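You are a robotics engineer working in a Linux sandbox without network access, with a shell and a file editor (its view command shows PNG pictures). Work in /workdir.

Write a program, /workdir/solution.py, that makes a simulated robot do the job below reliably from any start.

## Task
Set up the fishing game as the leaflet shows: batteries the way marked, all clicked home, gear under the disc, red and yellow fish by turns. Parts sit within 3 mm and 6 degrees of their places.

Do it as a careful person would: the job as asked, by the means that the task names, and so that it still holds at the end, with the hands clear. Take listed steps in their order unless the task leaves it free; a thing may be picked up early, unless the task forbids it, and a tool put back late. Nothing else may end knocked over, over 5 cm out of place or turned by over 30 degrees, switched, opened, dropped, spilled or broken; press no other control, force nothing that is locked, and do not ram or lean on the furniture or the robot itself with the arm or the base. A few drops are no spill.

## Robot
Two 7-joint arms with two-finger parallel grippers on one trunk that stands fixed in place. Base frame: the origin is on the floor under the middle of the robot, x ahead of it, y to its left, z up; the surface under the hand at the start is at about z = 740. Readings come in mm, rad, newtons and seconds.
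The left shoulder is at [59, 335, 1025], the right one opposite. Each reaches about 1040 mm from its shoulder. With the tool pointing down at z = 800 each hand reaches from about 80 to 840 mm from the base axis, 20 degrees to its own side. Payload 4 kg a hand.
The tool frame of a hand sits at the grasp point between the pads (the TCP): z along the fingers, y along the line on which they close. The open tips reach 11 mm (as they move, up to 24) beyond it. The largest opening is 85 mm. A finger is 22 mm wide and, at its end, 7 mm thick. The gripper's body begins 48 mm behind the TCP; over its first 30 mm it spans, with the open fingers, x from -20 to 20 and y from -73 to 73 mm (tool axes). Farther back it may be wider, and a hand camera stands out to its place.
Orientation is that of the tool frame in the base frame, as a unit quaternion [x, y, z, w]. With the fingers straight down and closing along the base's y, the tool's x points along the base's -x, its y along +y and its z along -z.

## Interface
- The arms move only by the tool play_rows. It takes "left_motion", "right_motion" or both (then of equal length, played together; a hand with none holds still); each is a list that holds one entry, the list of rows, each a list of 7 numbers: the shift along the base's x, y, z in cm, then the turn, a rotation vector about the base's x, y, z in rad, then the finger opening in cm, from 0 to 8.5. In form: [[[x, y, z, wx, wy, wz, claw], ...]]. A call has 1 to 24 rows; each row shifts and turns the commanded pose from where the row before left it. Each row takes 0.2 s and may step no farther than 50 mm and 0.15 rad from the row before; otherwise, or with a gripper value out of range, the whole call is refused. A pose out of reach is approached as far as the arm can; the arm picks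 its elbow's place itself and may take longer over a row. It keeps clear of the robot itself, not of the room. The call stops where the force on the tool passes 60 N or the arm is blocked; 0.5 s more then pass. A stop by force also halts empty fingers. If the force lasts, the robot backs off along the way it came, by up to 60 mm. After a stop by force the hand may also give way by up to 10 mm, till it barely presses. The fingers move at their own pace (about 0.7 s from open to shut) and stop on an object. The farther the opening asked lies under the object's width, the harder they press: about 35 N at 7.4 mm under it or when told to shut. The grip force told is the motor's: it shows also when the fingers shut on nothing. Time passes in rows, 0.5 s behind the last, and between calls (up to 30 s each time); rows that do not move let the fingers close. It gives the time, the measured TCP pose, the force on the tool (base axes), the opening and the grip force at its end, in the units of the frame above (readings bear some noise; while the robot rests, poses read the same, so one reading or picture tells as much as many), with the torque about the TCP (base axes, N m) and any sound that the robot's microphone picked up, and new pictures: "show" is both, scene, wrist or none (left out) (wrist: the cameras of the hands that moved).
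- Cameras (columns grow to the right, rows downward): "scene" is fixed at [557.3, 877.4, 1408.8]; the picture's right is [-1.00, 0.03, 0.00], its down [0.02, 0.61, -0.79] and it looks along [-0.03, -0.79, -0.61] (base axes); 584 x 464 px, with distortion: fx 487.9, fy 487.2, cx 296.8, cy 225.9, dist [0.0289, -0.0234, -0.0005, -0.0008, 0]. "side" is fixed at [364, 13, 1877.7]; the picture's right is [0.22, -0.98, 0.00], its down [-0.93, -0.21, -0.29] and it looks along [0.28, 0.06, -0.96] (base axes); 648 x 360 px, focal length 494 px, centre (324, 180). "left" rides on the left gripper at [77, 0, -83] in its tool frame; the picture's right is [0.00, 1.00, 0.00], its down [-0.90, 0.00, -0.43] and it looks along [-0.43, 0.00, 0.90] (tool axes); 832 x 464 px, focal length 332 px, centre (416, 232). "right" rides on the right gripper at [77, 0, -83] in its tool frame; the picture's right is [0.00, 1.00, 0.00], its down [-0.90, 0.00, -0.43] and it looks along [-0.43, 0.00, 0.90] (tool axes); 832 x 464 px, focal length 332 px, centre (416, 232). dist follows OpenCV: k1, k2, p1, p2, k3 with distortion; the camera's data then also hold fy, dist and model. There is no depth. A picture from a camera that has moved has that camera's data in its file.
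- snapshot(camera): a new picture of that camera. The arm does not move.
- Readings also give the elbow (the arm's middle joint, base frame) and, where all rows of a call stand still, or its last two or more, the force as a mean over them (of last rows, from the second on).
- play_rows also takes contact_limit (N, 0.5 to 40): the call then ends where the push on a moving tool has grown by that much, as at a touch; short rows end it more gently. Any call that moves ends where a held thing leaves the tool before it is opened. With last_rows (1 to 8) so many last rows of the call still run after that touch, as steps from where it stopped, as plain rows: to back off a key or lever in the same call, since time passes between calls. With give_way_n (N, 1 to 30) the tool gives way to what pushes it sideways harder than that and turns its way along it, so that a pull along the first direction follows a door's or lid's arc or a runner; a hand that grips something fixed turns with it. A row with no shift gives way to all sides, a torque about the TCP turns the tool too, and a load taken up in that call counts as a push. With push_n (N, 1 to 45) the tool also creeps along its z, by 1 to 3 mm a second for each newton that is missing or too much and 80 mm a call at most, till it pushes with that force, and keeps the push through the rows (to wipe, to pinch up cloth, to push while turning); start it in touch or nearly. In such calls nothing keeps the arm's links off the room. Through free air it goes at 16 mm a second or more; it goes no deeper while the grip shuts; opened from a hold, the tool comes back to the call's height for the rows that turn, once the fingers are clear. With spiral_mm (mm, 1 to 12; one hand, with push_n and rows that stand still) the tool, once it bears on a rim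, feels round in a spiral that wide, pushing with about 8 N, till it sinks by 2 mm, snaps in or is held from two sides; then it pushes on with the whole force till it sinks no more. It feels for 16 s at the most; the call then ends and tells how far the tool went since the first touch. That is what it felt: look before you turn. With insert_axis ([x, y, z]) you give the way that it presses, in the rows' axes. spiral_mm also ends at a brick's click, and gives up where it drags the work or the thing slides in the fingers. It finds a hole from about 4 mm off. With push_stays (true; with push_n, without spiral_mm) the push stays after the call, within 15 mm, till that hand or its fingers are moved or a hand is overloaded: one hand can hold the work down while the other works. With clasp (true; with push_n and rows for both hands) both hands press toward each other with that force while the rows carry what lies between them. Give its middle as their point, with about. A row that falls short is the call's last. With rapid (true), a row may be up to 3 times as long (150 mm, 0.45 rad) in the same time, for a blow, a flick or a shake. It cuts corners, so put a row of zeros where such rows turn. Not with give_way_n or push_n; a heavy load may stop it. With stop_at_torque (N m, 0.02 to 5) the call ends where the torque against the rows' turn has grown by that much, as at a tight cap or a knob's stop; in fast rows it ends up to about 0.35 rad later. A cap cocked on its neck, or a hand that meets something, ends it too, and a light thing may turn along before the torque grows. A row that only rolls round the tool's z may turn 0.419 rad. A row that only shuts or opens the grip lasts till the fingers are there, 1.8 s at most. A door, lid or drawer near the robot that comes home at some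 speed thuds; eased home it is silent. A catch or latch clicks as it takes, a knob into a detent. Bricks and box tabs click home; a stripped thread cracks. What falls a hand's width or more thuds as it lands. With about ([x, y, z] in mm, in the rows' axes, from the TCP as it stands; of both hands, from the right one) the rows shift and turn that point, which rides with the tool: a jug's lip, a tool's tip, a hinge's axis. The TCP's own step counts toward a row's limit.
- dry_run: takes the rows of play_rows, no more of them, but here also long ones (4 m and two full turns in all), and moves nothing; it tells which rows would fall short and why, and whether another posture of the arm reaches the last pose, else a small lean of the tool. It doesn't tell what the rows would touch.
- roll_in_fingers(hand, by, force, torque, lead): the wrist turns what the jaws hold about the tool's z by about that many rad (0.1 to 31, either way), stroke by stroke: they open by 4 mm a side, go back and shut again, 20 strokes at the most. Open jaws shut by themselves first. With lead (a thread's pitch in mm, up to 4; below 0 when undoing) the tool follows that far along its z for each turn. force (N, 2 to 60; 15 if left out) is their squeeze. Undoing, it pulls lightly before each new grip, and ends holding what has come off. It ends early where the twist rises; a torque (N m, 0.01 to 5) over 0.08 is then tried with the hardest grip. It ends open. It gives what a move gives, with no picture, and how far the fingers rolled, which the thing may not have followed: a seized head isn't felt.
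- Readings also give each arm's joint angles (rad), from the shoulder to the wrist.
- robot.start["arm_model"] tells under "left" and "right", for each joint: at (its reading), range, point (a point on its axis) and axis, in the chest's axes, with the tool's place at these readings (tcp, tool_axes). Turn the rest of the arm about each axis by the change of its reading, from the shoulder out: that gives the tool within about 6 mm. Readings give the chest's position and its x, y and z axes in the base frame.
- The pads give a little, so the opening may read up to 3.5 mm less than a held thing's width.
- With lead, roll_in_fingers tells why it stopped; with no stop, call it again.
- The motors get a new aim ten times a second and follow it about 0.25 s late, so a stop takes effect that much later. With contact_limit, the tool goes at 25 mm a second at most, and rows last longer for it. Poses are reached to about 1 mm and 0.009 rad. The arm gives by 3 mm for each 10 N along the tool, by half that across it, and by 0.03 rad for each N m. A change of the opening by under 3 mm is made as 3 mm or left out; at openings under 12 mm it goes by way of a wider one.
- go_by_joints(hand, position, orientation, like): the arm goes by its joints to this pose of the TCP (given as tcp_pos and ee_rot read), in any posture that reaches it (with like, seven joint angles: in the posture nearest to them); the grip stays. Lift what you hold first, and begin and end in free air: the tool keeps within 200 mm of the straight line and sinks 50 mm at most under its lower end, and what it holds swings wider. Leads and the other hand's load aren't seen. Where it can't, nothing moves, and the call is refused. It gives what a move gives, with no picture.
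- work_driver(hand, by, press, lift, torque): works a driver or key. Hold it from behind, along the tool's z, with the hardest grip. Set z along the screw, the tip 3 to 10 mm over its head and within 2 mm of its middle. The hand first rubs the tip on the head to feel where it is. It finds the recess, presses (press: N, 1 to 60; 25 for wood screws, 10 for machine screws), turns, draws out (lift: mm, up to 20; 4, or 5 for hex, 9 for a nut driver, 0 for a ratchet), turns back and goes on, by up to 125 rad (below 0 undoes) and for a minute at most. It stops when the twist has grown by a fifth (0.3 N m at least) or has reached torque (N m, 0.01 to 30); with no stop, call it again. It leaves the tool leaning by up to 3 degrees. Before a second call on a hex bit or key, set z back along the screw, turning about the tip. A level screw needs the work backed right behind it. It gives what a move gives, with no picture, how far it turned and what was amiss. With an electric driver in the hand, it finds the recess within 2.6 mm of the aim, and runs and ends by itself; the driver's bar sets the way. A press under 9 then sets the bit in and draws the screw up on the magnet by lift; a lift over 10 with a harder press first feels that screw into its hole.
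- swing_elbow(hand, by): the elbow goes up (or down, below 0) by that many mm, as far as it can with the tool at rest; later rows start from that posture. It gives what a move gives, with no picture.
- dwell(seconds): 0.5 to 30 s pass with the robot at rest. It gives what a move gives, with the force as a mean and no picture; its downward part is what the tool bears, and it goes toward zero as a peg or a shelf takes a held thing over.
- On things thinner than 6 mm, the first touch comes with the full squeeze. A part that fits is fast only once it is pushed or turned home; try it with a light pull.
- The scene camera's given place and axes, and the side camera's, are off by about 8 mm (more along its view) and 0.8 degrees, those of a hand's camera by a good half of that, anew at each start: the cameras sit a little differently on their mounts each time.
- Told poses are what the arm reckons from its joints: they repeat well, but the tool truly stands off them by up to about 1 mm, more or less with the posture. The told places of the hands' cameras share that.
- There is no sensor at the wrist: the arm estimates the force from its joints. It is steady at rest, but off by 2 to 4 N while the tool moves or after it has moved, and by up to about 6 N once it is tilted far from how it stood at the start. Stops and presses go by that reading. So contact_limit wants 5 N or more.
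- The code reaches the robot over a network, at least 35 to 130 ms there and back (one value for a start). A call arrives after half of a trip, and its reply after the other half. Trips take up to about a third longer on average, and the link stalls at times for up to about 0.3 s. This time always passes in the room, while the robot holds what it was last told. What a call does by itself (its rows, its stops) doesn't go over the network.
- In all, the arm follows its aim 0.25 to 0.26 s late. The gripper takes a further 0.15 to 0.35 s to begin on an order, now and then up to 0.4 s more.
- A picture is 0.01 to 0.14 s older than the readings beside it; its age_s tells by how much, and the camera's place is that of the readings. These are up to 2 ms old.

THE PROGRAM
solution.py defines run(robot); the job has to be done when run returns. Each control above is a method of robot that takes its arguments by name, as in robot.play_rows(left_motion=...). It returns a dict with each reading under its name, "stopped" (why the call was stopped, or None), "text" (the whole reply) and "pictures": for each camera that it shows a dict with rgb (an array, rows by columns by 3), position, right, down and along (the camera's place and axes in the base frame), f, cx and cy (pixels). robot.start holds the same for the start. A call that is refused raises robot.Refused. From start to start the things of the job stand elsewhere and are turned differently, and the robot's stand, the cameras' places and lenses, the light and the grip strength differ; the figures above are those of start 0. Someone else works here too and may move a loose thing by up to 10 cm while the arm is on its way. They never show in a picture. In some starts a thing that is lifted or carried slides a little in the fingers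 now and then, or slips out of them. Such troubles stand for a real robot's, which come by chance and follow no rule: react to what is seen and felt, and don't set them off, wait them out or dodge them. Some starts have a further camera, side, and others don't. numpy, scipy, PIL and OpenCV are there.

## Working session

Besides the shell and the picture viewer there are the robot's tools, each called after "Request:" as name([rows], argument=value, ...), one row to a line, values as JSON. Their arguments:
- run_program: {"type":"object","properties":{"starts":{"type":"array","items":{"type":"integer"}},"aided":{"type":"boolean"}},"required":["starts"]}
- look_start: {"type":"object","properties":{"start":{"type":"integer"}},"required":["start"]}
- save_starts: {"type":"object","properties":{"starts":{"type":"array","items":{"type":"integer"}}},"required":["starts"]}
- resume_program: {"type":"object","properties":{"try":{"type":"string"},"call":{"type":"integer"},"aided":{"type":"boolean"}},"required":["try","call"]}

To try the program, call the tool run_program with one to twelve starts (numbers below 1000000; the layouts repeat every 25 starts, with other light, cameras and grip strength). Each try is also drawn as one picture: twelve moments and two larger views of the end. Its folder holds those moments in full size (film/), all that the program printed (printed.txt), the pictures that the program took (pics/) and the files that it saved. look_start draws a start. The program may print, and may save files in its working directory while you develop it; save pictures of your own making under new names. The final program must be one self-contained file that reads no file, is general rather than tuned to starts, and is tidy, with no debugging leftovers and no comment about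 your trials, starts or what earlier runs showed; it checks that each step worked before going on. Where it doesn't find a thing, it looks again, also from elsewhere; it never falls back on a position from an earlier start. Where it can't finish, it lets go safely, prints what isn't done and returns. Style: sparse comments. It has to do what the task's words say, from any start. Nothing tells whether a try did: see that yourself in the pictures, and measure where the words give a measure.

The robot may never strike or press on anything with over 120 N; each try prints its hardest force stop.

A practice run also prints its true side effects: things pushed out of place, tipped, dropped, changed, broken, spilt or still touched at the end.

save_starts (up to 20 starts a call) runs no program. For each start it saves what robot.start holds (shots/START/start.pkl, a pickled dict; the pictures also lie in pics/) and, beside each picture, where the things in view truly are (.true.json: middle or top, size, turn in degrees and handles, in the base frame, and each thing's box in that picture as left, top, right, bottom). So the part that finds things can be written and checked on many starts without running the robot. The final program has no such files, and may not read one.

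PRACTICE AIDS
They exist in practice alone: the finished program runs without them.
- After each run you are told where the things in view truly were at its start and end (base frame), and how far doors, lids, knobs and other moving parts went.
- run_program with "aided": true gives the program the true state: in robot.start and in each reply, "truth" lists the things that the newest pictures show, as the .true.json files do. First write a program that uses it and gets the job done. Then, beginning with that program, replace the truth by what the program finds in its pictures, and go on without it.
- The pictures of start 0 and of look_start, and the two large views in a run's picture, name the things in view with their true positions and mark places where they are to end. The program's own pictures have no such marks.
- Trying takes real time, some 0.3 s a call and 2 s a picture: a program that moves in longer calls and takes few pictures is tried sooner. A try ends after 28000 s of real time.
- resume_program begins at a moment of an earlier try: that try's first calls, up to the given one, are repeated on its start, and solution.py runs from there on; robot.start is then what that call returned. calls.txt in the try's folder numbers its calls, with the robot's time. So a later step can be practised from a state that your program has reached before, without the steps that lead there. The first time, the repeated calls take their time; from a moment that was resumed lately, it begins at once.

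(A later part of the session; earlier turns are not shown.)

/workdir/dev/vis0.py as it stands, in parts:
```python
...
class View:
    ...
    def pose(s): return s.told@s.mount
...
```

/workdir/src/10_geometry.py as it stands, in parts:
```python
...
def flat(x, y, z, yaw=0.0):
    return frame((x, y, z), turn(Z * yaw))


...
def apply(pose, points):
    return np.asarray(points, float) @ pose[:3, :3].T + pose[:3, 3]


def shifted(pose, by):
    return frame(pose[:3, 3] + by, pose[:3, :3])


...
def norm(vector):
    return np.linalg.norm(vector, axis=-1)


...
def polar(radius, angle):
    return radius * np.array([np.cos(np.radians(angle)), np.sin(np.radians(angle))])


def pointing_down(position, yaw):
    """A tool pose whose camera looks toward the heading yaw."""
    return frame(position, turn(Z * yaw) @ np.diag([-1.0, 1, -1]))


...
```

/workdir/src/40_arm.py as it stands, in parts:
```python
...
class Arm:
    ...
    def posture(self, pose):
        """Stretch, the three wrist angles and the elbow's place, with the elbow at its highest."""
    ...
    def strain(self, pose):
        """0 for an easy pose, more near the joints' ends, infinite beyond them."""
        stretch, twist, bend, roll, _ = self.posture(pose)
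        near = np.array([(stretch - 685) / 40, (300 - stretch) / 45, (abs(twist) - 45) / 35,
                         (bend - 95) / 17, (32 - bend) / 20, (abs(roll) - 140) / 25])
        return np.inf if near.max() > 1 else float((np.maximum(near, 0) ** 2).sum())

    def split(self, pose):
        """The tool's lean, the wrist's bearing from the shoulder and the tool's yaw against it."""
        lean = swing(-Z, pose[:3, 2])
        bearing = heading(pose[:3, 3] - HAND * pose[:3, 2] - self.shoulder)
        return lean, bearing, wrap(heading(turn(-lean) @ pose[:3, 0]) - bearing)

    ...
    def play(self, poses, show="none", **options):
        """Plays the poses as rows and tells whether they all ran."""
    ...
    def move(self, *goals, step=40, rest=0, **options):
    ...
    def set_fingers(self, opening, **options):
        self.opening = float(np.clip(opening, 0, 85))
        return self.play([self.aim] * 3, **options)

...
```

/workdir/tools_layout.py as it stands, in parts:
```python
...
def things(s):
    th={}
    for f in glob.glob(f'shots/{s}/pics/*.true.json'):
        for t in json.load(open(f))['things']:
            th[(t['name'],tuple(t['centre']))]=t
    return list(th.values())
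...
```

```bash
cd /workdir && cat dev/vis0.py dev/parts.py && cat solution.py | tail -80
```

```text
import numpy as np, cv2
from scipy.spatial.transform import Rotation as Rot
from scipy.optimize import least_squares
np.set_printoptions(precision=2,suppress=True,linewidth=200)
def frame(p=(0,0,0),R=None):
    T=np.eye(4);T[:3,3]=p
    if R is not None:T[:3,:3]=R
    return T
def rv(v): return Rot.from_rotvec(np.radians(v)).as_matrix()
def twist(v): return frame(v[:3],rv(v[3:]))
def tf(T,P): return np.asarray(P)@T[:3,:3].T+T[:3,3]
def lathe(prof,at=(0,0),n=48):
    a=np.arange(n)*2*np.pi/n
    return np.vstack([np.c_[at[0]+r*np.cos(a),at[1]+r*np.sin(a),np.full(n,z)] for r,z in prof])
def box(x0,x1,y0,y1,z0,z1): return np.array([[x,y,z] for x in(x0,x1) for y in(y0,y1) for z in(z0,z1)],float)
def tip(w): return np.sqrt(57.15**2-(w/2-5.3)**2)-32.4
def gain(rgb):
    sub=rgb[:280:4,::4].reshape(-1,3)+1.
    r=sub/sub[:,1:2];ok=(r[:,2]<.97)&(r[:,2]>.62)&(r[:,0]>.85)&(r[:,0]<1.27)&(sub[:,1]>70)
    return np.array([1.14,1,.76])/np.median(r[ok],0)*.55/np.median(sub[ok,1])
class View:
    def __init__(s,pic,tool,w,g=None,mount=np.eye(4)):
        s.raw=pic['rgb'];s.rgb=(pic['rgb']*(gain(pic['rgb']) if g is None else g)).astype(np.float32)
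        s.hsv=cv2.cvtColor(cv2.GaussianBlur(s.rgb,(0,0),.7),cv2.COLOR_RGB2HSV)
        s.told=frame(pic['position'],Rot.from_matrix(np.array([pic['right'],pic['down'],pic['along']]).T).as_matrix())
        s.f=pic['f'];s.c=np.array([pic['cx'],pic['cy']])-.5;s.tool=tool;s.w=w;s.mount=mount;s.m={}
        s.free=np.ones(s.raw.shape[:2],np.float32)
    def block(s):
        s.free[:]=1
        for g in(1,-1):
            t=tip(s.w);h=s.w/2
            for b in(box(-11,11,g*h,g*(h+7.5),t-40,t),box(-9,9,g*(h+3),g*(h+14),t-42,t-7),box(-14,14,g*(h+1),g*(h+24),t-55,t-34),box(-18,18,g*(h-6),g*(h+50),t-62,t-46)):
                uv=s.project(tf(s.tool,b));cv2.fillConvexPoly(s.free,cv2.convexHull(uv.astype(np.int32)),0)
        s.free=cv2.erode(s.free,np.ones((7,7)))
    @property
    def pose(s): return s.told@s.mount
    def project(s,P,pose=None):
        T=s.pose if pose is None else pose
        q=(P-T[:3,3])@T[:3,:3];return q[...,:2]/np.maximum(q[...,2:],5)*s.f+s.c
    def ground(s,uv,z):
        T=s.pose;d=np.r_[(np.array(uv)-s.c)/s.f,1]@T[:3,:3].T;return T[:3,3]+d*(z-T[2,3])/d[2]
    def mask(s,t):
        if t not in s.m:
            h,sa,v=np.moveaxis(s.hsv,2,0);h=(h+90)%360-90
            s.m[t]={'blue':lambda:(h>202)&(h<245)&(sa>.2),'teal':lambda:(h>150)&(h<200)&(sa>.12),'white':lambda:(sa<.25)&(v>.3),
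             'black':lambda:(v<.3)&(sa<.5),'red':lambda:(h>-3)&(h<18)&(sa>.55),'yellow':lambda:(h>38)&(h<62)&(sa>.65),'pink':lambda:(h>-40)&(h<10)&(sa>.25),
             'green':lambda:(h>70)&(h<150)&(sa>.35),'cell':lambda:(v<.3)&(sa<.33)|(h>-3)&(h<18)&(sa>.55)}[t]().astype(np.float32)
        return s.m[t]
def sample(im,uv): 
    uv=uv.astype(np.float32)
    if uv.ndim==2: return sample(im,uv[:,None])[:,0]
    return cv2.remap(im,uv[...,0],uv[...,1],cv2.INTER_LINEAR)
def contour(v,pieces,T,step=4):
    lab=np.zeros(v.raw.shape[:2],np.uint8);tones=[None];out=[];off=0
    for P,t in pieces:
        if t not in tones: tones.append(t)
        uv=v.project(tf(T,P));i=cv2.convexHull(uv.astype(np.float32),returnPoints=False)[:,0];j=np.roll(i,-1)
        cv2.fillConvexPoly(lab,np.round(uv[i]*16).astype(np.int32),tones.index(t),shift=4)
        d=uv[j]-uv[i];L=np.linalg.norm(d,axis=1);cum=np.r_[0,np.cumsum(L)]
        at=np.arange(step/2,cum[-1],step);k=np.searchsorted(cum,at)-1;f=(at-cum[k])/L[k]
        n=np.c_[d[k,1],-d[k,0]]/L[k,None];p=uv[i[k]]+d[k]*f[:,None]
        out.append(np.c_[p,n,i[k]+off,j[k]+off,f,np.full(len(k),tones.index(t))]);off+=len(P)
    o=np.vstack(out);H,W=lab.shape
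    o=o[(o[:,0]>5)&(o[:,0]<W-6)&(o[:,1]>5)&(o[:,1]<H-6)]
    at=lambda q:lab[np.round(q[:,1]).astype(int),np.round(q[:,0]).astype(int)]
    ok=(at(o[:,:2]-2*o[:,2:4])==o[:,7])&(at(o[:,:2]+2*o[:,2:4])!=o[:,7])&(at(o[:,:2]+4*o[:,2:4])!=o[:,7])&(o[:,7]>0)
    o=o[ok]
    if len(o): o=o[sample(v.free,o[:,:2])>.99]
    return o,tones
def edges(v,o,tones,R):
    s=np.arange(-R-3,R+3.01,.5);e=np.full(len(o),np.nan)
    for k,t in enumerate(tones):
        i=np.nonzero(o[:,7]==k)[0]
        if not len(i): continue
        uv=o[i,None,:2]+s[None,:,None]*o[i,None,2:4]
        if t in('dark','bright'):
            m=np.log(sample(v.rgb,uv).mean(2)+.03)*(4 if t=='bright' else -4)
        else: m=sample(v.mask(t),uv)
        r=cv2.filter2D(m,-1,np.array([[1]*6+[0]+[-1]*6],np.float32)/6)[:,6:-6]
        b=np.argmax(r*(1-.25*np.abs(s[6:-6])/R),1);ok=r[np.arange(len(i)),b]>.45;s0=s[6:-6][b]
        for it in range(2):
            q=np.arange(-3,3.01,.5);c=sample(v.rgb,o[i,None,:2]+(s0[:,None]+q)[...,None]*o[i,None,2:4])
            ci,co=c[:,:2].mean(1),c[:,-2:].mean(1);d=ci-co
            al=np.clip(((c-co[:,None])*d[:,None]).sum(2)/((d*d).sum(1)[:,None]+1e-6),.2,.8)
            s0=s0+(((al-.2)/.6)[:,2:-2].mean(1)-.5)*4.5
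        e[i]=np.where(ok,s0,np.nan)
    return e
def draw(v,sets,sc=2):
    im=cv2.resize(v.raw,None,fx=sc,fy=sc,interpolation=cv2.INTER_CUBIC)[...,::-1].copy()
    for uv,col in sets:
        for p in uv:
            if np.isfinite(p).all() and np.abs(p).max()<5000:
                x,y=np.round((p+.5)*sc-.5).astype(int)
                if 0<=x<im.shape[1] and 0<=y<im.shape[0]: im[y,x]=col;im[y,max(x-1,0)]=col
    return im
import sys,pickle;sys.path.insert(0,'dev')
from section import *
L=pickle.load(open('runs/006_start4/log.pkl','rb'))+[l for l in pickle.load(open('runs/005_start4/log.pkl','rb')) if l['tag']=='base']
BASE=[(np.vstack([box(80.3,171.7,-79.7,79.7,14,19),box(81.2,170.8,-78.8,78.8,14,20)]),'blue'),(lathe([(81.9,14),(81.9,46),(80.3,48)],(0,0),144),'blue'),
      *[(lathe([(10.9,20),(10.9,50)],(146,s*64)),'blue') for s in(1,-1)],(box(99,167,-34,34,20,46),None),
      (lathe([(11,20),(11,32)]),'white'),(lathe([(5,30),(5,70),(3.2,73)]),'white')]
def fit(V,model,x,Rs,mount=False,prior=.02,step=3):
    x=np.array(x,float);x0=x.copy()
    for R in Rs:
        obs=[]
        for v in V:
            if mount: v.mount=twist(x[:6])
            o,t=contour(v,*model(x),step=step);e=edges(v,o,t,R) if len(o) else np.zeros(0);k=np.isfinite(e);obs.append((o[k],o[k,:2]+e[k,None]*o[k,2:4]))
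        def res(x):
            M,T=model(x);P=tf(T,np.vstack([p for p,_ in M]));r=[]
            for v,(o,e) in zip(V,obs):
                Q=P[o[:,4].astype(int)]*(1-o[:,6:7])+P[o[:,5].astype(int)]*o[:,6:7]
                r.append(((v.project(Q,v.told@twist(x[:6]) if mount else None)-e)*o[:,2:4]).sum(1))
            r=np.concatenate(r);c=R/4
            return np.r_[np.sign(r)*c*np.sqrt(np.log1p((r/c)**2)),(x-x0)*prior]
        s=least_squares(res,x,max_nfev=6);x=s.x
    print(len(s.fun),np.median(np.abs(s.fun)).round(2),x);return x,obs
V=[View(l['pic'],frame(l['p'],l['R']),l['w']) for l in L]
for v,l in zip(V,L): v.tag=l['tag'];v.arm=l['arm'];v.block();v.free=cv2.erode(v.free,np.ones((21,21)))
for arm in('left','right'):
    x,_=fit([v for v in V if v.arm==arm and v.tag in('base','disc','fish')],lambda x:(BASE,twist([x[6],x[7],740,0,0,x[8]])),[0]*6+[461,-85,7],(25,15,8,4,3),True,prior=np.array([.1]*3+[3]*3+[.01]*3))
    for v in V:
        if v.arm==arm: v.mount=twist(x[:6]);v.block()
def near(P,d):
    P=np.array(P,float);o=[]
    for v in V:
        u=v.project(P)
        if np.linalg.norm(v.pose[:3,3]-P)<d and 30<u[0]<800 and 20<u[1]<440 and v.free[int(u[1]),int(u[0])]: o.append(v)
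    print(len(o),end=' views ');return o
if __name__=='__main__':
    an=np.arange(0,6.28,.25);grads(V)
    rev=lambda c:(lambda a,z,t:S(c[0]+a*np.cos(t),c[1]+a*np.sin(t),z+740))
    W=near([458,310,760],250);print('fish')
    x,_=fit(W,lambda x:([(lathe(list(zip(x[2:],[0,4,10,18,26,33,40]))),'yellow')],frame([x[0],x[1],740])),[458,310,9,11,11.7,12,11.7,10.5,8.5],(8,4,3,3),prior=.5)
    ims=[section(W,rev(x),1,16,-3,45,an)]
    W=near([463,170,760],260);print('disc')
    x,_=fit(W,lambda x:([(lathe([(x[2],x[3]),(x[2],x[4])],n=144),'teal')]+[(lathe([(x[5],x[4])],x[6]*np.array([np.cos(a),np.sin(a)])),'dark') for a in np.radians(x[7]+np.arange(6)*60)]+[(lathe([(x[8],x[9])]),'dark')],frame([x[0],x[1],740])),[463,170,75,10,27,13,54,-100,5.5,41],(8,4,3,3))
    ims.append(section(W,rev(x),1,80,-3,45,an))
    ims.append(section(W,lambda a,z,t:S(x[0]+x[6]*np.cos(np.radians(x[7]+60*int(t/7)))+a*np.cos(t),x[1]+x[6]*np.sin(np.radians(x[7]+60*int(t/7)))+a*np.sin(t),z+740),5,18,-3,45,np.arange(.1,42,.45)))
    W=near([706,-340,750],330);print('cap')
    x,_=fit(W,lambda x:([(lathe([(x[2],0),(x[2],x[3]),(x[4],x[5])]),'pink'),(lathe([(x[6],x[5]),(x[6],x[7])]),'yellow')],frame([x[0],x[1],740])),[706,-340,15,11,9,15,6,18],(8,4,3,3),prior=.3,step=2)
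    ims.append(section(W,rev(x),1,20,-3,45,an))
    W=near([640,-246,830],290);print('rod')
    x,_=fit(W,lambda x:([(lathe([(x[2],20),(x[2],x[3]),(x[4],x[3]+4)]),'green'),(lathe([(x[4],x[3]+4),(x[5],x[6])]),'green'),(lathe([(10,0),(10,30)]),None)],frame([x[0],x[1],750])),[640,-246,6,62,3.5,2,140],(8,4,3,3),prior=.3,step=2)
    W=near([536,-518,760],330);print('cover')
    x,o=fit(W,lambda x:([(box(-x[3],x[3],-x[4],x[4],0,x[5]),'yellow'),(box(-15,15,-7,7,20,36),'yellow')],twist([x[0],x[1],740,0,0,x[2]])),[536,-518,-1,33,35,25],(8,4,3,3),step=2)
    T=twist([x[0],x[1],740,0,0,x[2]])
    im2=[section(W,lambda a,z,t:tf(T,S(a,t,z)),-38,38,-3,42,[-3,0,3]),section(W,lambda a,z,t:tf(T,S(t,a,z)),-38,38,-3,42,[-8,-3,0,3,8])]
    W=near([614,-482,753],260);print('cell')
    x,o=fit(W,lambda x:([(lathe([(x[3],-x[4]),(x[3],x[4])]),'cell')],twist([x[0],x[1],752.7,0,0,x[2]])@twist([0,0,0,0,90,0])),[614,-482,-16,12.7,24.5],(8,4,3,3),step=2)
    cv2.imwrite('tmp/a.png',stack([ims,im2]))

    def fing(x,w): 
        t=tip(w)+x[0]
        return [(np.vstack([box(-x[1]+x[5],x[1]+x[5],g*(w/2+x[2])+x[6],g*(w/2+x[3])+x[6],t-37,t-x[7]),box(-x[4]+x[5],x[4]+x[5],g*(w/2+x[2])+x[6],g*(w/2+x[3])+x[6],t-37,t)]),'black') for g in(1,-1)]
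    import copy
    W=[copy.copy(v) for v in V if v.arm=='right' and v.tag in('cover','cell','leaf','rod')]
    for v in W:
        v.told=np.linalg.inv(v.tool)@v.told;v.free=np.ones_like(v.free);v.free[400:]=0;v.free[335:,:265]=0;v.free[335:,580:]=0
    x,o=fit(W,lambda x:(fing(x,85.2),np.eye(4)),[0,11,0,7,9,0,0,3],(8,4,3,3),step=2,prior=np.array([.1,9,.1,.1,.1,9,.1,.1]))
    i=-1
    im=draw(W[i],[(o[i][0][:,:2],(0,255,0)),(o[i][1],(0,0,255))],4)[1200:,700:1300]
    g=near([645,-386,751],330);rect=[]
    for v in sorted(g,key=lambda v:np.linalg.norm(v.pose[:2,3]-[645,-386]))[:3]:
        X,Y=np.meshgrid(np.arange(-20,20,.125),np.arange(20,-20,-.125));rect.append(sample(v.raw,v.project(tf(twist([645,-386,751,0,0,-136]),S(X,Y,0))))[...,::-1])
    cv2.imwrite('tmp/a.png',stack([ims,im2,[im[:420]]+rect]))
                roll = -self.posture(goal)[3]
                new_yaw = bearing + roll + wrap(new_yaw - roll)
            shift = goal[:3, 3] - start[:3, 3]
            rows = int(max(norm(shift) / step, np.hypot(new_yaw - yaw, norm(new_lean - lean)) / 7.5)) + 1
            for part in np.arange(1, rows + 1) / rows:
                upright = pointing_down(start[:3, 3] + part * shift, yaw + part * (new_yaw - yaw) + 180)
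                poses.append(turned_about(upright, lean + part * (new_lean - lean), upright[:3, 3]))
            start, lean, yaw = goal, new_lean, new_yaw
        return poses

    def play(self, poses, show="none", **options):
        """Plays the poses as rows and tells whether they all ran."""
        for first in range(0, len(poses), 24):
            rows = []
            for pose in poses[first:first + 24]:
                spin = np.radians(turn_of(pose[:3, :3] @ self.aim[:3, :3].T))
                row = [*(pose[:3, 3] - self.aim[:3, 3]) / 10, *spin, self.opening / 10]
                rows.append([round(float(value), 5) for value in row])
                self.aim = pose
            last = first + 24 >= len(poses)
            self.reply = self.robot.play_rows(**{f"{self.name}_motion": [rows]},
                                              show=show if last else "none", **options)
            self.read(self.reply)
            self.heard += " ".join(line for line in self.reply["text"].split("\n") if "sound" in line)
            if self.reply["stopped"] or "out of reach" in self.reply["text"]:
                self.aim = self.pose
                return False
        return True

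    def move(self, *goals, step=40, rest=0, **options):
        poses = self.path(goals, step)
        done = self.play(poses + poses[-1:] * rest, **options)
        if done and norm(self.force) < 6:
            lag = self.pose[:3, 3] - self.aim[:3, 3]
            spin = turn_of(self.pose[:3, :3] @ self.aim[:3, :3].T)
            share = 1 if norm(lag) > 2 or norm(spin) > 1.2 else 0.3
            self.aim = frame(self.aim[:3, 3] + share * lag, turn(share * spin) @ self.aim[:3, :3])
        return done

    def set_fingers(self, opening, **options):
        self.opening = float(np.clip(opening, 0, 85))
        return self.play([self.aim] * 3, **options)

    def raise_elbow(self):
        if norm(self.elbow - self.posture(self.pose)[4]) > 110:
            self.read(self.robot.swing_elbow(hand=self.name, by=200))


import pickle
class Camera: pass
def run(robot):
    LOG=[];A={n:Arm(robot,n) for n in('left','right')};truth=robot.start['truth']
    def shot(a,pose,tag):
        ok=a.move(*pose,rest=2,show='wrist')
        print(a.name,tag,ok,a.pose[:3,3],a.joints[4:].round(),np.round(a.posture(a.pose)[:4]),round(norm(a.elbow-a.posture(a.pose)[4])),[l for l in a.reply['text'].split('\n') if 'reach' in l],a.reply['stopped'],file=open('out.txt','a'))
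        if a.name in a.reply['pictures']: LOG.append(dict(tag=tag,arm=a.name,png=cv2.imencode('.png',a.reply['pictures'][a.name]['rgb'])[1],tool=a.pose,w=a.width,truth=a.reply['truth']))
    for n,a in A.items(): LOG.append(dict(tag='start',arm=n,png=cv2.imencode('.png',robot.start['pictures'][n]['rgb'])[1],tool=a.pose,w=a.width,truth=truth))
    b=[t for t in truth if 'base' in t['name']][0];B=flat(*b['centre'][:2],740,b['yaw'])@flat(-42,0,0)
    for a in A.values(): shot(a,[pointing_down([580,a.side*360,1020],a.side*90)],'out')
    for n in('left','right'):
        a=A[n];s=a.side
        shot(a,[pointing_down([580,s*230,1020],-s*90)],'in')
        c=apply(B,[40,0,0])
        for yaw in(-s*90,s*90):
            p=np.r_[c[:2]-polar(10,yaw),935]
            while a.strain(pointing_down(p,yaw))>.5 and a.posture(pointing_down(p,yaw))[0]>660: p[:2]-=10*unit(p[:2]-a.shoulder[:2])
            shot(a,[pointing_down(p,yaw)],'base')
        k=0
        for t in truth:
            if ('toy fish' in t['name'] and 'rod' not in t['name'] or 'disc' in t['name'])!=(s>0) or 'base' in t['name'] or 'holder' in t['name']: continue
            k+=1
            if s>0 and k>4: continue
            p=np.array(t['centre']);p[2]=950 if 'rod' in t['name'] else 860
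            if s<0 and min(norm(p[:2]-r['centre'][:2]) for r in truth if 'rod' in r['name'])<110: p[2]=max(p[2],925)
            az=heading(p-a.shoulder);yaw=az+s*(40,100,60)[k%3]
            while a.posture(pointing_down(p,yaw))[0]>700: p[:2]-=10*unit(p[:2]-a.shoulder[:2])
            g=pointing_down(p,yaw)
            shot(a,[shifted(a.aim,Z*(950-a.aim[2,3])),shifted(g,Z*(950-p[2])),g],t['name'])
        a.move(shifted(a.aim,Z*(980-a.aim[2,3])),pointing_down([380,s*480,1000],s*90))
    pickle.dump(LOG,open('log.pkl','wb'))
```

View /workdir/start0/pics/000_scene.png

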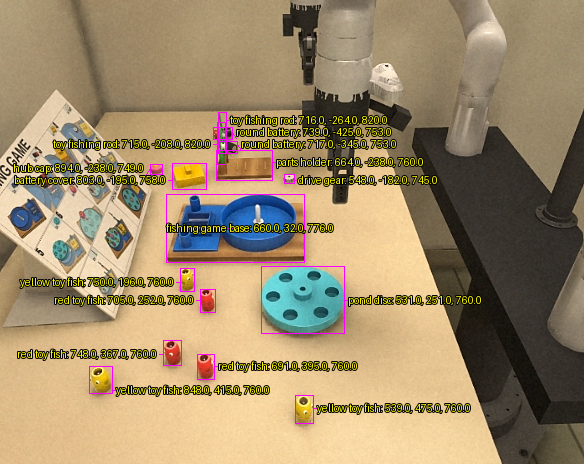

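```bash
cd /workdir && cat > dev/sheet.py <<'E'
import sys,pickle,cv2,numpy as np
L=pickle.load(open(f'runs/007_start{sys.argv[1]}/log.pkl','rb'))
idx=[int(a) for a in sys.argv[3:]] or range(len(L));sc=float(sys.argv[2])
ims=[]
for i in idx:
    l=L[i];im=cv2.imdecode(l['png'],1)[...,::-1];im=cv2.resize(im,None,fx=sc,fy=sc,interpolation=cv2.INTER_AREA).copy()
    cv2.putText(im,f"{i} {l['arm']} {l['tag']}",(5,15),0,.5,(0,0,255),1);ims.append(im)
c=max(1,int(1700//ims[0].shape[1]))
while len(ims)%c: ims.append(ims[0]*0)
cv2.imwrite('tmp/a.png',np.vstack([np.hstack(ims[i:i+c]) for i in range(0,len(ims),c)]))
E
python3 dev/sheet.py 0 0.5; python3 -c "
import pickle
L=pickle.load(open('runs/007_start0/log.pkl','rb'))
for t in L[0]['truth']: print(t)
" | cut -c1-260
```

```text
{'name': 'fishing game base', 'centre': [660.0, 32.0, 776.0], 'size': [280.0, 190.0, 73.0], 'yaw': -1.0, 'tilt': 0, 'foot_top_z': [740.0, 813.0]}
{'name': 'drive gear', 'centre': [548.0, -182.0, 745.0], 'size': [27.0, 27.0, 11.0], 'yaw': 152.0, 'tilt': 0, 'foot_top_z': [740.0, 751.0]}
{'name': 'pond disc', 'centre': [531.0, 251.0, 760.0], 'size': [151.0, 151.0, 41.0], 'yaw': -56.0, 'tilt': 0, 'foot_top_z': [740.0, 781.0]}
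{'name': 'red toy fish', 'centre': [705.0, 252.0, 760.0], 'size': [24.0, 24.0, 40.0], 'yaw': -62.0, 'tilt': 0, 'foot_top_z': [740.0, 780.0]}
{'name': 'yellow toy fish', 'centre': [750.0, 196.0, 760.0], 'size': [24.0, 24.0, 40.0], 'yaw': -113.0, 'tilt': 0, 'foot_top_z': [740.0, 780.0]}
{'name': 'red toy fish', 'centre': [691.0, 395.0, 760.0], 'size': [24.0, 24.0, 40.0], 'yaw': -59.0, 'tilt': 0, 'foot_top_z': [740.0, 780.0]}
{'name': 'yellow toy fish', 'centre': [539.0, 475.0, 760.0], 'size': [24.0, 24.0, 40.0], 'yaw': -135.0, 'tilt': 0, 'foot_top_z': [740.0, 780.0]}
{'name': 'red toy fish', 'centre': [748.0, 367.0, 760.0], 'size': [24.0, 24.0, 40.0], 'yaw': 152.0, 'tilt': 0, 'foot_top_z': [740.0, 780.0]}
{'name': 'yellow toy fish', 'centre': [848.0, 415.0, 760.0], 'size': [24.0, 24.0, 40.0], 'yaw': 150.0, 'tilt': 0, 'foot_top_z': [740.0, 780.0]}
{'name': 'toy fishing rod', 'centre': [715.0, -208.0, 820.0], 'size': [18.0, 17.0, 140.0], 'yaw': -88.0, 'tilt': 0, 'foot_top_z': [750.0, 890.0]}
{'name': 'toy fishing rod', 'centre': [716.0, -264.0, 820.0], 'size': [18.0, 17.0, 140.0], 'yaw': -88.0, 'tilt': 0, 'foot_top_z': [750.0, 890.0]}
{'name': 'round battery', 'centre': [739.0, -425.0, 753.0], 'size': [50.0, 26.0, 26.0], 'yaw': 21.0, 'tilt': 0, 'foot_top_z': [740.0, 765.0]}
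{'name': 'round battery', 'centre': [717.0, -345.0, 753.0], 'size': [50.0, 26.0, 26.0], 'yaw': -37.0, 'tilt': 0, 'foot_top_z': [740.0, 765.0]}
{'name': 'battery cover', 'centre': [803.0, -195.0, 758.0], 'size': [66.0, 70.0, 36.0], 'yaw': 108.0, 'tilt': 0, 'foot_top_z': [740.0, 776.0]}
{'name': 'hub cap', 'centre': [894.0, -238.0, 749.0], 'size': [30.0, 30.0, 18.0], 'yaw': -29.0, 'tilt': 0, 'foot_top_z': [740.0, 758.0]}
{'name': 'parts holder', 'centre': [664.0, -238.0, 760.0], 'size': [90.0, 140.0, 40.0], 'yaw': -88.0, 'tilt': 0, 'foot_top_z': [740.0, 780.0]}
```

View /workdir/tmp/a.png

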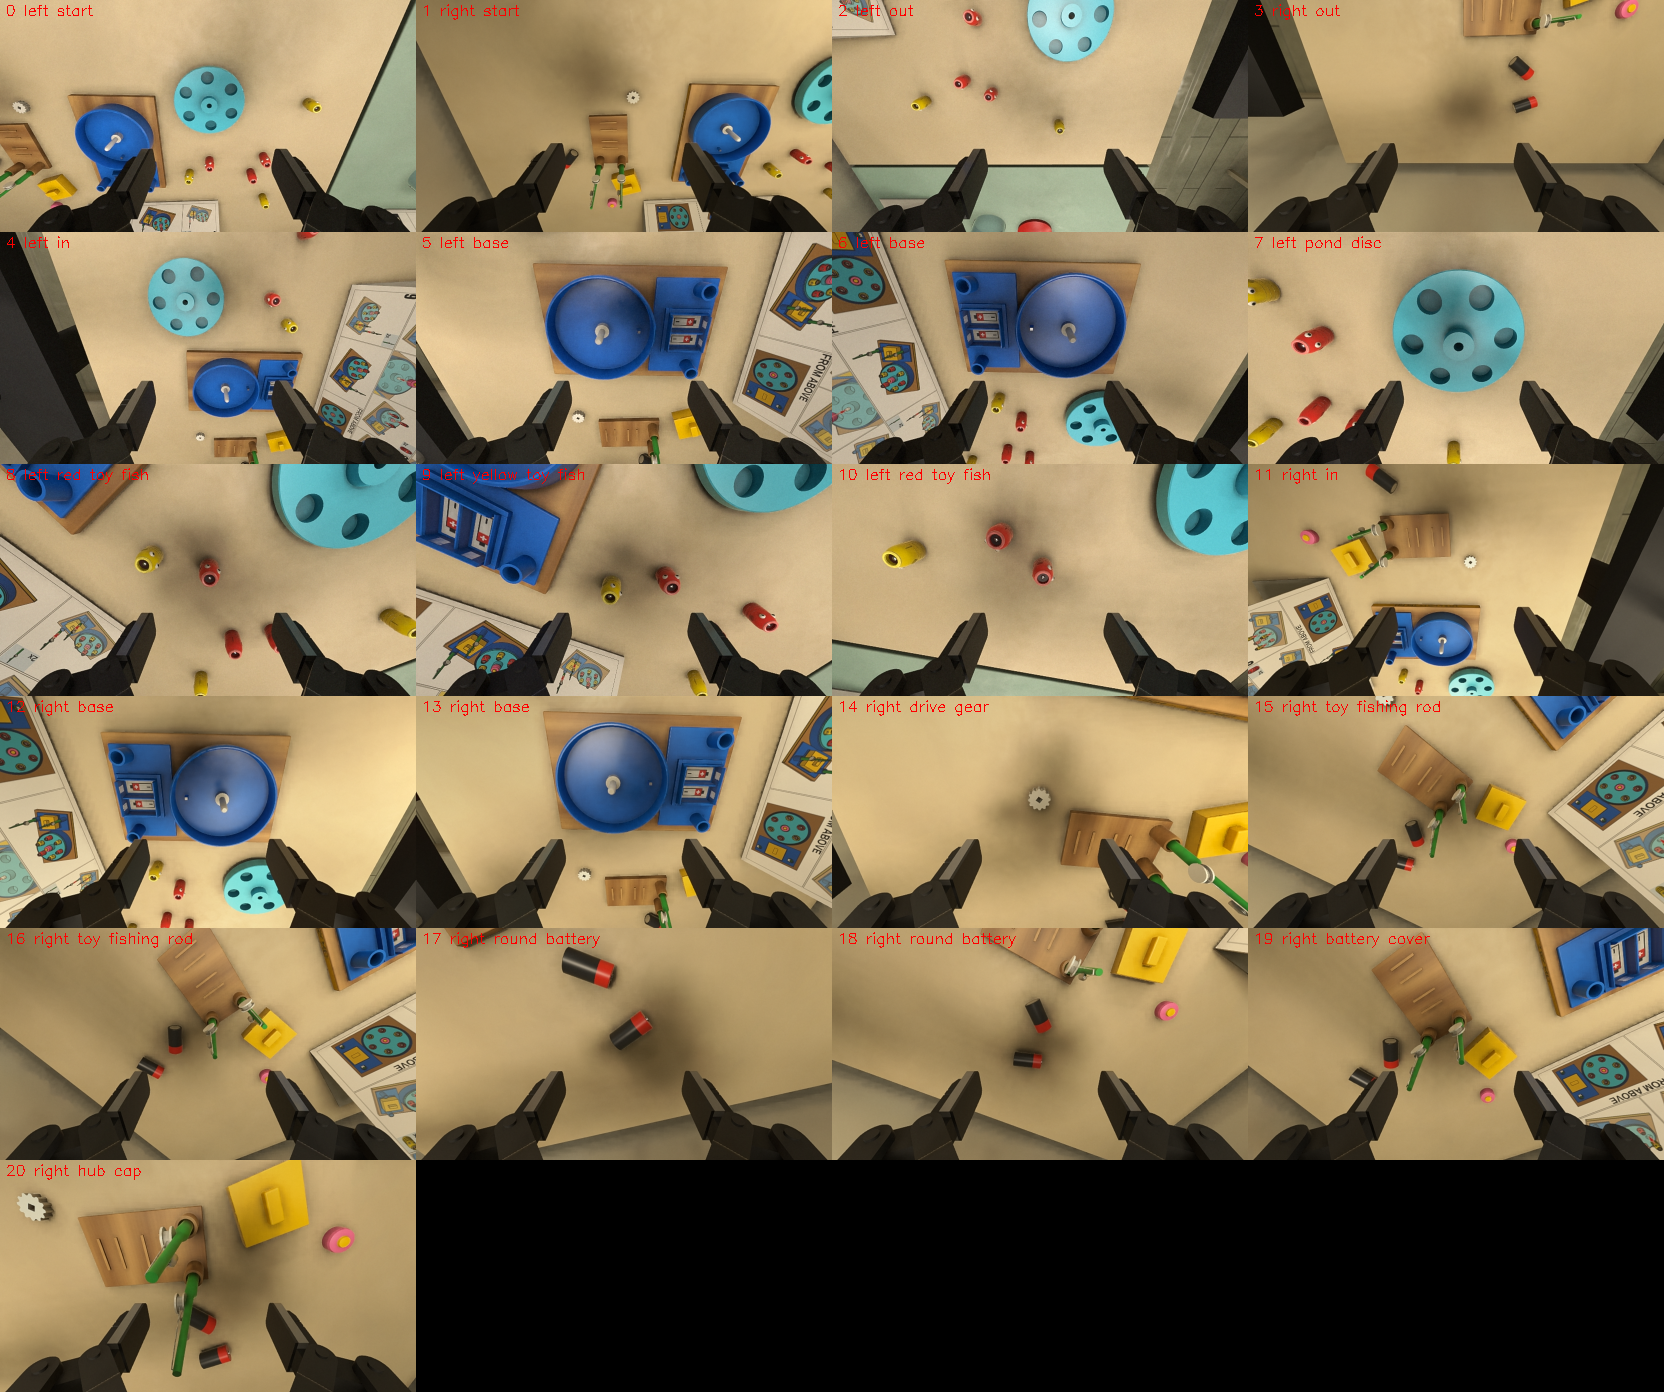

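```bash
cd /workdir && python3 -c "
from tools_layout import things
for s in (4,):
    for t in things(s): print(t if not isinstance(t,dict) else (t['name'],t['centre'],t['yaw']))
" 2>&1 | cut -c1-200; cat tools_layout.py | head -20
```

```text
('fishing game base', [503.0, -81.0, 776.0], 7.0)
('drive gear', [645.0, -386.0, 745.0], -136.0)
('pond disc', [463.0, 170.0, 760.0], -100.0)
('red toy fish', [792.0, -44.0, 760.0], -91.0)
('yellow toy fish', [715.0, 79.0, 760.0], -21.0)
('red toy fish', [651.0, 269.0, 760.0], 109.0)
('yellow toy fish', [458.0, 310.0, 760.0], -170.0)
('red toy fish', [705.0, 295.0, 760.0], -85.0)
('yellow toy fish', [656.0, 390.0, 760.0], 119.0)
('toy fishing rod', [640.0, -246.0, 820.0], -90.0)
('toy fishing rod', [640.0, -302.0, 820.0], -90.0)
('round battery', [465.0, -269.0, 753.0], -74.0)
('round battery', [614.0, -482.0, 753.0], -16.0)
('battery cover', [536.0, -518.0, 758.0], -1.0)
('hub cap', [706.0, -340.0, 749.0], -92.0)
('parts holder', [589.0, -274.0, 760.0], -90.0)
import json,glob,numpy as np,cv2
def things(s):
    th={}
    for f in glob.glob(f'shots/{s}/pics/*.true.json'):
        for t in json.load(open(f))['things']:
            th[(t['name'],tuple(t['centre']))]=t
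    return list(th.values())
if __name__=='__main__':
    col={'fishing game base':(255,0,0),'drive gear':(0,0,0),'pond disc':(200,200,0),'red toy fish':(0,0,255),'yellow toy fish':(0,200,230),'toy fishing rod':(0,160,0),'round battery':(60,60,60),'battery cover':(0,160,255),'hub cap':(200,0,255),'parts holder':(30,80,130)}
    ims=[];rng={}
    for s in range(25):
        im=np.full((260,380,3),255,np.uint8)
        P=lambda x,y:(int(190-y*0.3),int(310-x*0.3))
        T=things(s)
        if len(T)!=16: print(s,len(T),[t['name'] for t in T])
        for t in T:
            c=t['centre'];a=np.radians(t['yaw']);u=np.array([np.cos(a),np.sin(a)]);v=np.array([-u[1],u[0]])
            rng.setdefault(t['name'],[]).append(c+t['size'])
            pts=[P(*(c[:2]+u*i*t['size'][0]/2+v*j*t['size'][1]/2)) for i,j in((1,1),(1,-1),(-1,-1),(-1,1))]
            cv2.polylines(im,[np.array(pts)],True,col.get(t['name'],(128,128,128)),1 if t['size'][0]>60 else 2)
```

View /workdir/tmp/lay.png

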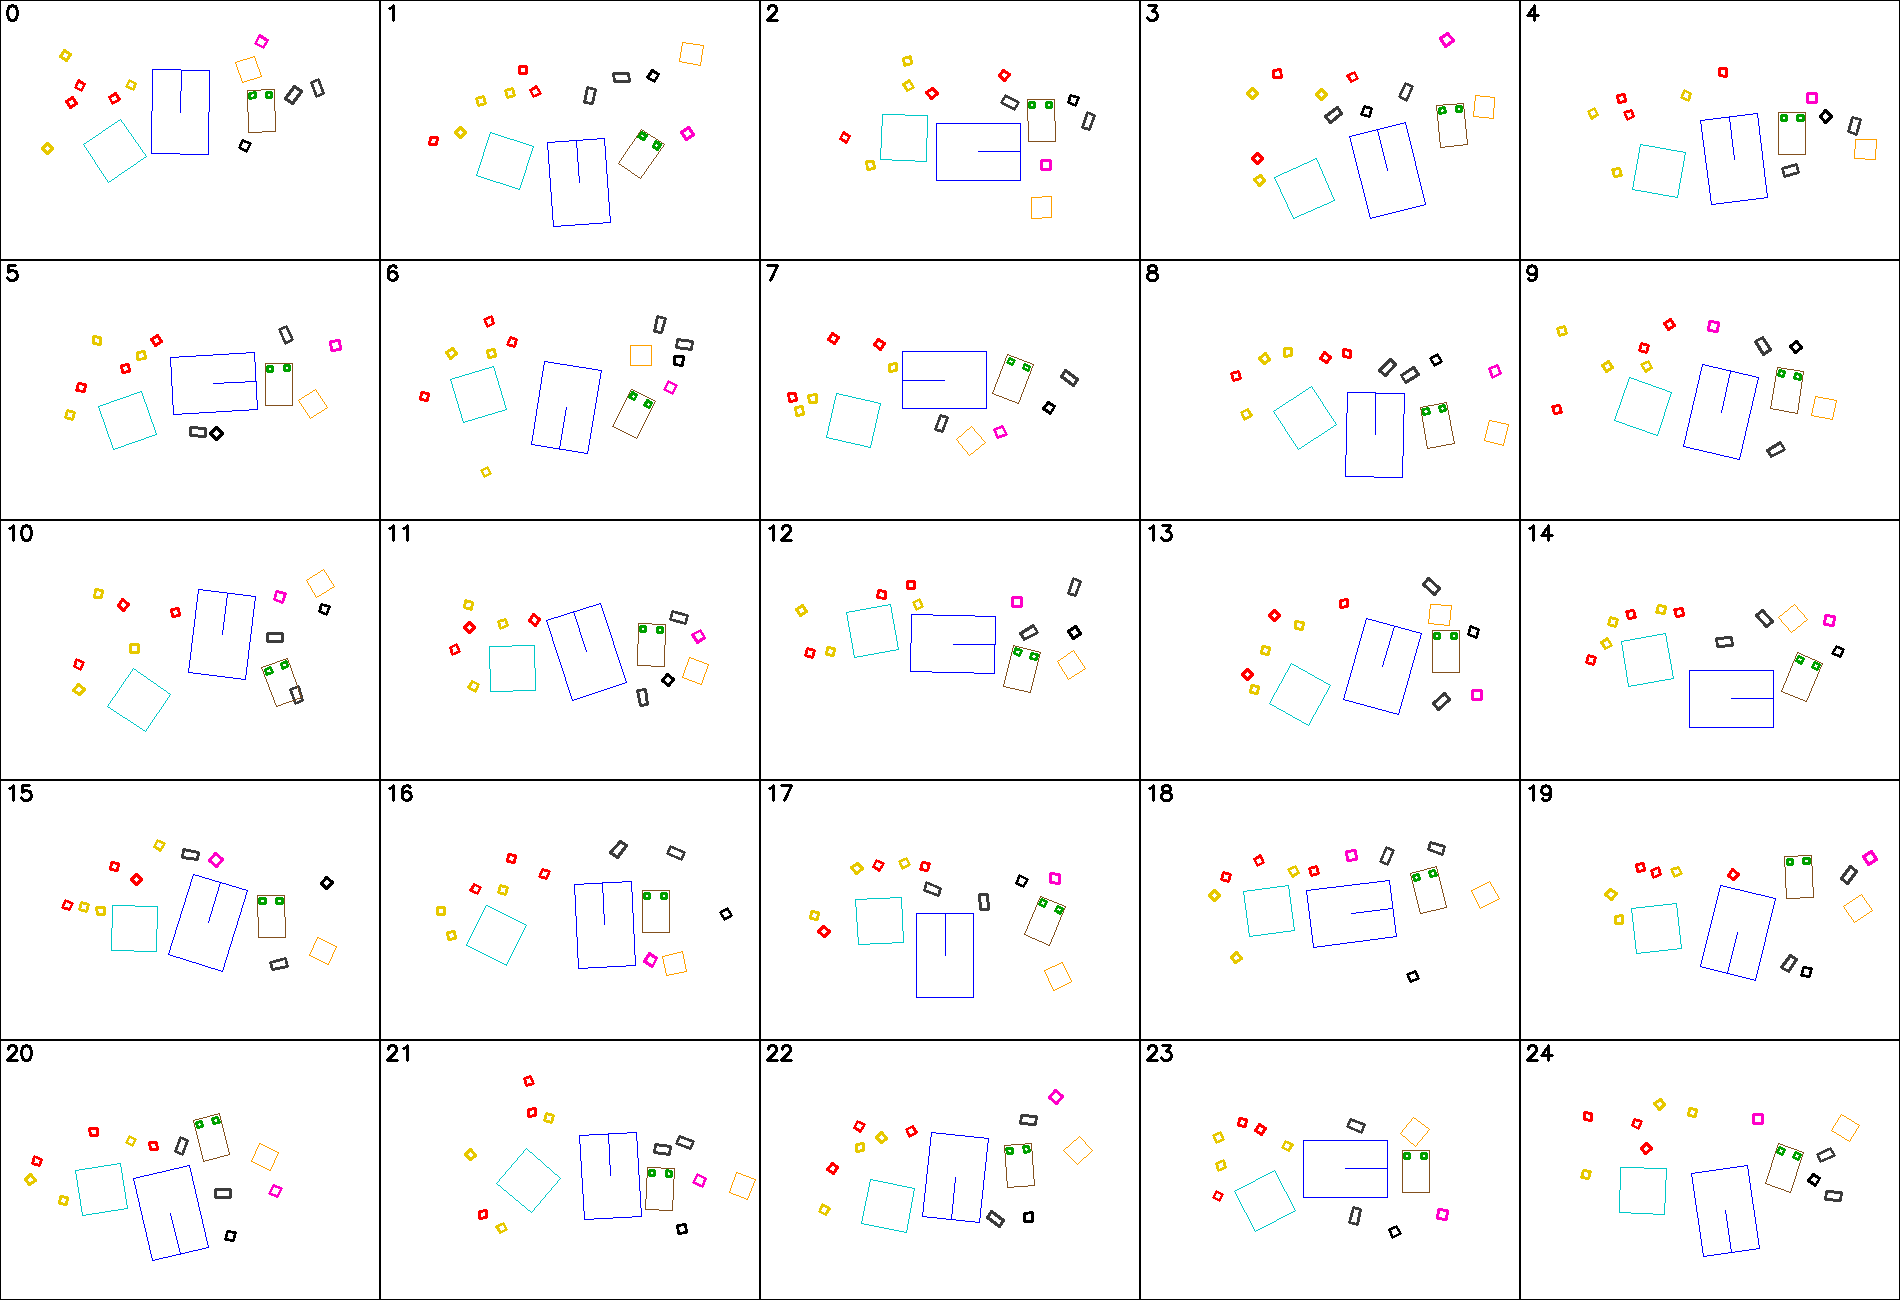

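```bash
cd /workdir && cat > dev/proto1.py <<'E'
import pickle
class Camera: pass
def tip(w): return np.sqrt(57.15**2-(w/2-5.3)**2)-32.7
def run(robot):
    np.set_printoptions(precision=1,suppress=True,linewidth=200)
    LOG=[];A={n:Arm(robot,n) for n in('left','right')};T=list(robot.start['truth']);out=open('out.txt','w')
    def P(*a): print(*a,file=out,flush=True)
    def note(a,tag,name=None,near=None):
        r=a.reply;tr=''
        if a.name in r['pictures']:
            LOG.append(dict(tag=tag,arm=a.name,png=cv2.imencode('.png',r['pictures'][a.name]['rgb'])[1],tool=a.pose,w=a.width,truth=r['truth']))
            c=[t for t in r['truth'] if t['name']==name]
            if c: t=min(c,key=lambda t:norm(t['centre']-a.pose[:3,3]));tr=(t['centre'],t['yaw'],t['tilt'],t['foot_top_z'])
            for t in r['truth']:
                if 'base' in t['name']: T[0]=t
        P(len(LOG)-1,tag,a.pose[:3,3],'F',a.force,'w',a.width,r[a.name+'_gripper_force'],r['stopped'],tr,[l for l in r['text'].split('\n') if any(k in l for k in('sound','click','thud','reach','hear'))],[k for k in r if 'sound' in k])
    def base():
        b=T[0];return flat(*b['centre'][:2],740,b['yaw'])@flat(-42,0,0)
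    def up(a,z): a.move(shifted(a.aim,Z*(z-a.aim[2,3])))
    def press(a,at,yaw,top,name,F):
        a.set_fingers(0)
        a.move(pointing_down([*at[:2],top+tip(0)+6],yaw),rest=2,show='wrist');note(a,'prepress',name)
        for k in range(22):
            a.play([shifted(a.aim,-Z*1.5)]);note(a,'press')
            if a.force[2]>F: break
        up(a,860);a.set_fingers(85,show='wrist');note(a,'pressed',name)
    def do(n,t,w,tipz,yaws,place,pyaw,pz,H,F=0,top=0,squeeze=8,rel=6):
        a=A[n];name=t['name'];c=np.array(t['centre']);P('==',name)
        def cost(y): return a.strain(pointing_down([*c[:2],800],t['yaw']+y))+a.strain(pointing_down(apply(base(),[*place,60]),T[0]['yaw']+pyaw+y))+abs(a.posture(pointing_down([*c[:2],800],t['yaw']+y))[3])/1e3
        y=min(yaws,key=cost)
        a.opening=85
        a.move(pointing_down([*c[:2],960],t['yaw']+y));a.move(pointing_down([*c[:2],max(850,tipz+740+60)],t['yaw']+y),rest=2,show='wrist');note(a,'hover',name)
        t=min([u for u in a.reply['truth'] if u['name']==name],key=lambda u:norm(u['centre']-c));c=np.array(t['centre'])
        g=pointing_down([*c[:2],740+tipz+tip(w)],t['yaw']+y)
        a.opening=w+16;a.move(shifted(g,Z*45),rest=2);a.move(g,step=10,rest=2,show='wrist');note(a,'down',name)
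        a.set_fingers(w-squeeze,show='wrist');note(a,'shut',name)
        a.move(shifted(g,Z*50),step=10,rest=2,show='wrist');note(a,'lifted',name)
        up(a,H)
        q=lambda z:pointing_down(apply(base(),[*place,z+tip(w)]),T[0]['yaw']+pyaw+y)
        a.move(shifted(q(0),Z*(H-q(0)[2,3])));hv={'pond disc':60,'toy fishing rod':45}.get(name,35)
        a.move(q(pz+hv),rest=2,show='wrist');note(a,'over',name)
        a.move(q(pz+hv-3),rest=2);note(a,'over2',name)
        a.move(q(pz),step=3,contact_limit=8,show='wrist');note(a,'in',name)
        if F and name!='round battery':
            for k in range(14):
                if a.force[2]>F: break
                a.play([shifted(a.aim,-Z*1.5)]);note(a,'push')
            a.play([shifted(a.pose,Z*0)],show='wrist');note(a,'pushed',name)
        a.set_fingers(w+rel,show='wrist');note(a,'released',name)
        a.move(shifted(a.aim,Z*50),step=10,rest=2,show='wrist');note(a,'after',name)
        if top: press(a,apply(base(),[*place,0]),T[0]['yaw']+pyaw+y,740+top,name,F)
        up(a,960)
    def park(n): a=A[n];a.move(shifted(a.aim,Z*(980-a.aim[2,3])),pointing_down([380,a.side*480,1000],a.side*90))
    N=lambda s:[t for t in T if t['name']==s]
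    try:
        park('left')
        for t,s,z in zip(N('round battery'),(1,-1),(37.5,43)): do('right',t,25.6,8.3,(0,180),(132,15*s),0,z,900,F=28,top=54,rel=4)
        do('right',N('battery cover')[0],12,25,(0,180),(132,0),0,28+25-1,980,F=28,top=66)
        do('right',N('drive gear')[0],27,3,(0,180),(58,0),0,20+3-2,940,F=10,rel=4)
        park('right')
        do('left',N('pond disc')[0],34,29,range(0,360,30),(0,0),0,20+29,900,F=12)
        park('left')
        do('right',N('hub cap')[0],29.6,3,range(0,360,30),(0,0),0,62+3,960,F=28,top=88)
        park('right')
        for k,t in enumerate(N('red toy fish')[:2]): do('left',t,24,19,(0,90,180,270),polar(54,120*k),0,35+19,900,F=8)
        for k,t in enumerate(N('yellow toy fish')[:1]): do('left',t,24,19,(0,90,180,270),polar(54,120*k+60),0,35+19,900,F=8)
        park('left')
        for t,s in zip(N('toy fishing rod'),(1,-1)): do('right',t,5.2,150-28,(0,180),(146,64*s),0,19+112,980,F=8,rel=12)
    finally: pickle.dump(LOG,open('log.pkl','wb'))
E
cat src/10_geometry.py src/40_arm.py dev/proto1.py > solution.py
```

```text
(no output)
```

Request:
run_program(starts=[8], aided=true)

```text
start 8: the program ran to its end; ended at 474 s after 316 calls; force stops 0; side effects: none; picture: runs/008_start8/film.png
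truly, at the start (base frame, mm): fishing game base middle [451.0, -150.0, 776.0], turned -1.0 degrees; drive gear middle [699.0, -354.0, 745.0], turned -152.0 degrees; pond disc middle [507.0, 83.0, 760.0], turned -146.0 degrees; red toy fish middle [722.0, -57.0, 760.0], turned -4.0 degrees; yellow toy fish middle [726.0, 140.0, 760.0], turned -174.0 degrees; red toy fish middle [708.0, 15.0, 760.0], turned -129.0 degrees; yellow toy fish middle [519.0, 279.0, 760.0], turned 26.0 degrees; red toy fish middle [647.0, 313.0, 760.0], turned 11.0 degrees; yellow toy fish middle [704.0, 217.0, 760.0], turned -52.0 degrees; toy fishing rod middle [528.0, -320.0, 820.0], turned -80.0 degrees; toy fishing rod middle [538.0, -375.0, 820.0], turned -80.0 degrees; round battery middle [650.0, -266.0, 753.0], turned -56.0 degrees; round battery middle [675.0, -192.0, 753.0], turned 135.0 degrees; battery cover middle [458.0, -555.0, 758.0], turned 76.0 degrees; hub cap middle [662.0, -550.0, 749.0], turned 111.0 degrees; parts holder middle [482.0, -357.0, 760.0], turned -80.0 degrees
truly, at the end (base frame, mm): fishing game base middle [451.0, -150.0, 776.0], turned -1.0 degrees; drive gear middle [467.0, -150.0, 765.0], turned 0.0 degrees; pond disc middle [409.0, -150.0, 783.0], turned -1.0 degrees; red toy fish middle [722.0, -57.0, 760.0], turned -4.0 degrees; yellow toy fish middle [437.0, -104.0, 795.0], turned 16.0 degrees; red toy fish middle [383.0, -103.0, 795.0], turned -2.0 degrees; yellow toy fish middle [519.0, 279.0, 760.0], turned 26.0 degrees; red toy fish middle [647.0, 313.0, 760.0], turned 11.0 degrees; yellow toy fish middle [704.0, 217.0, 760.0], turned -52.0 degrees; toy fishing rod middle [556.0, -89.0, 830.0], turned -1.0 degrees; toy fishing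 rod middle [554.0, -218.0, 830.0], turned -9.0 degrees; round battery middle [541.0, -136.0, 773.0], turned -1.0 degrees; round battery middle [541.0, -165.0, 773.0], turned -1.0 degrees; battery cover middle [541.0, -151.0, 786.0], turned -1.0 degrees; hub cap middle [409.0, -149.0, 814.0], turned -13.0 degrees; parts holder middle [479.0, -358.0, 760.0], turned -79.0 degrees
```

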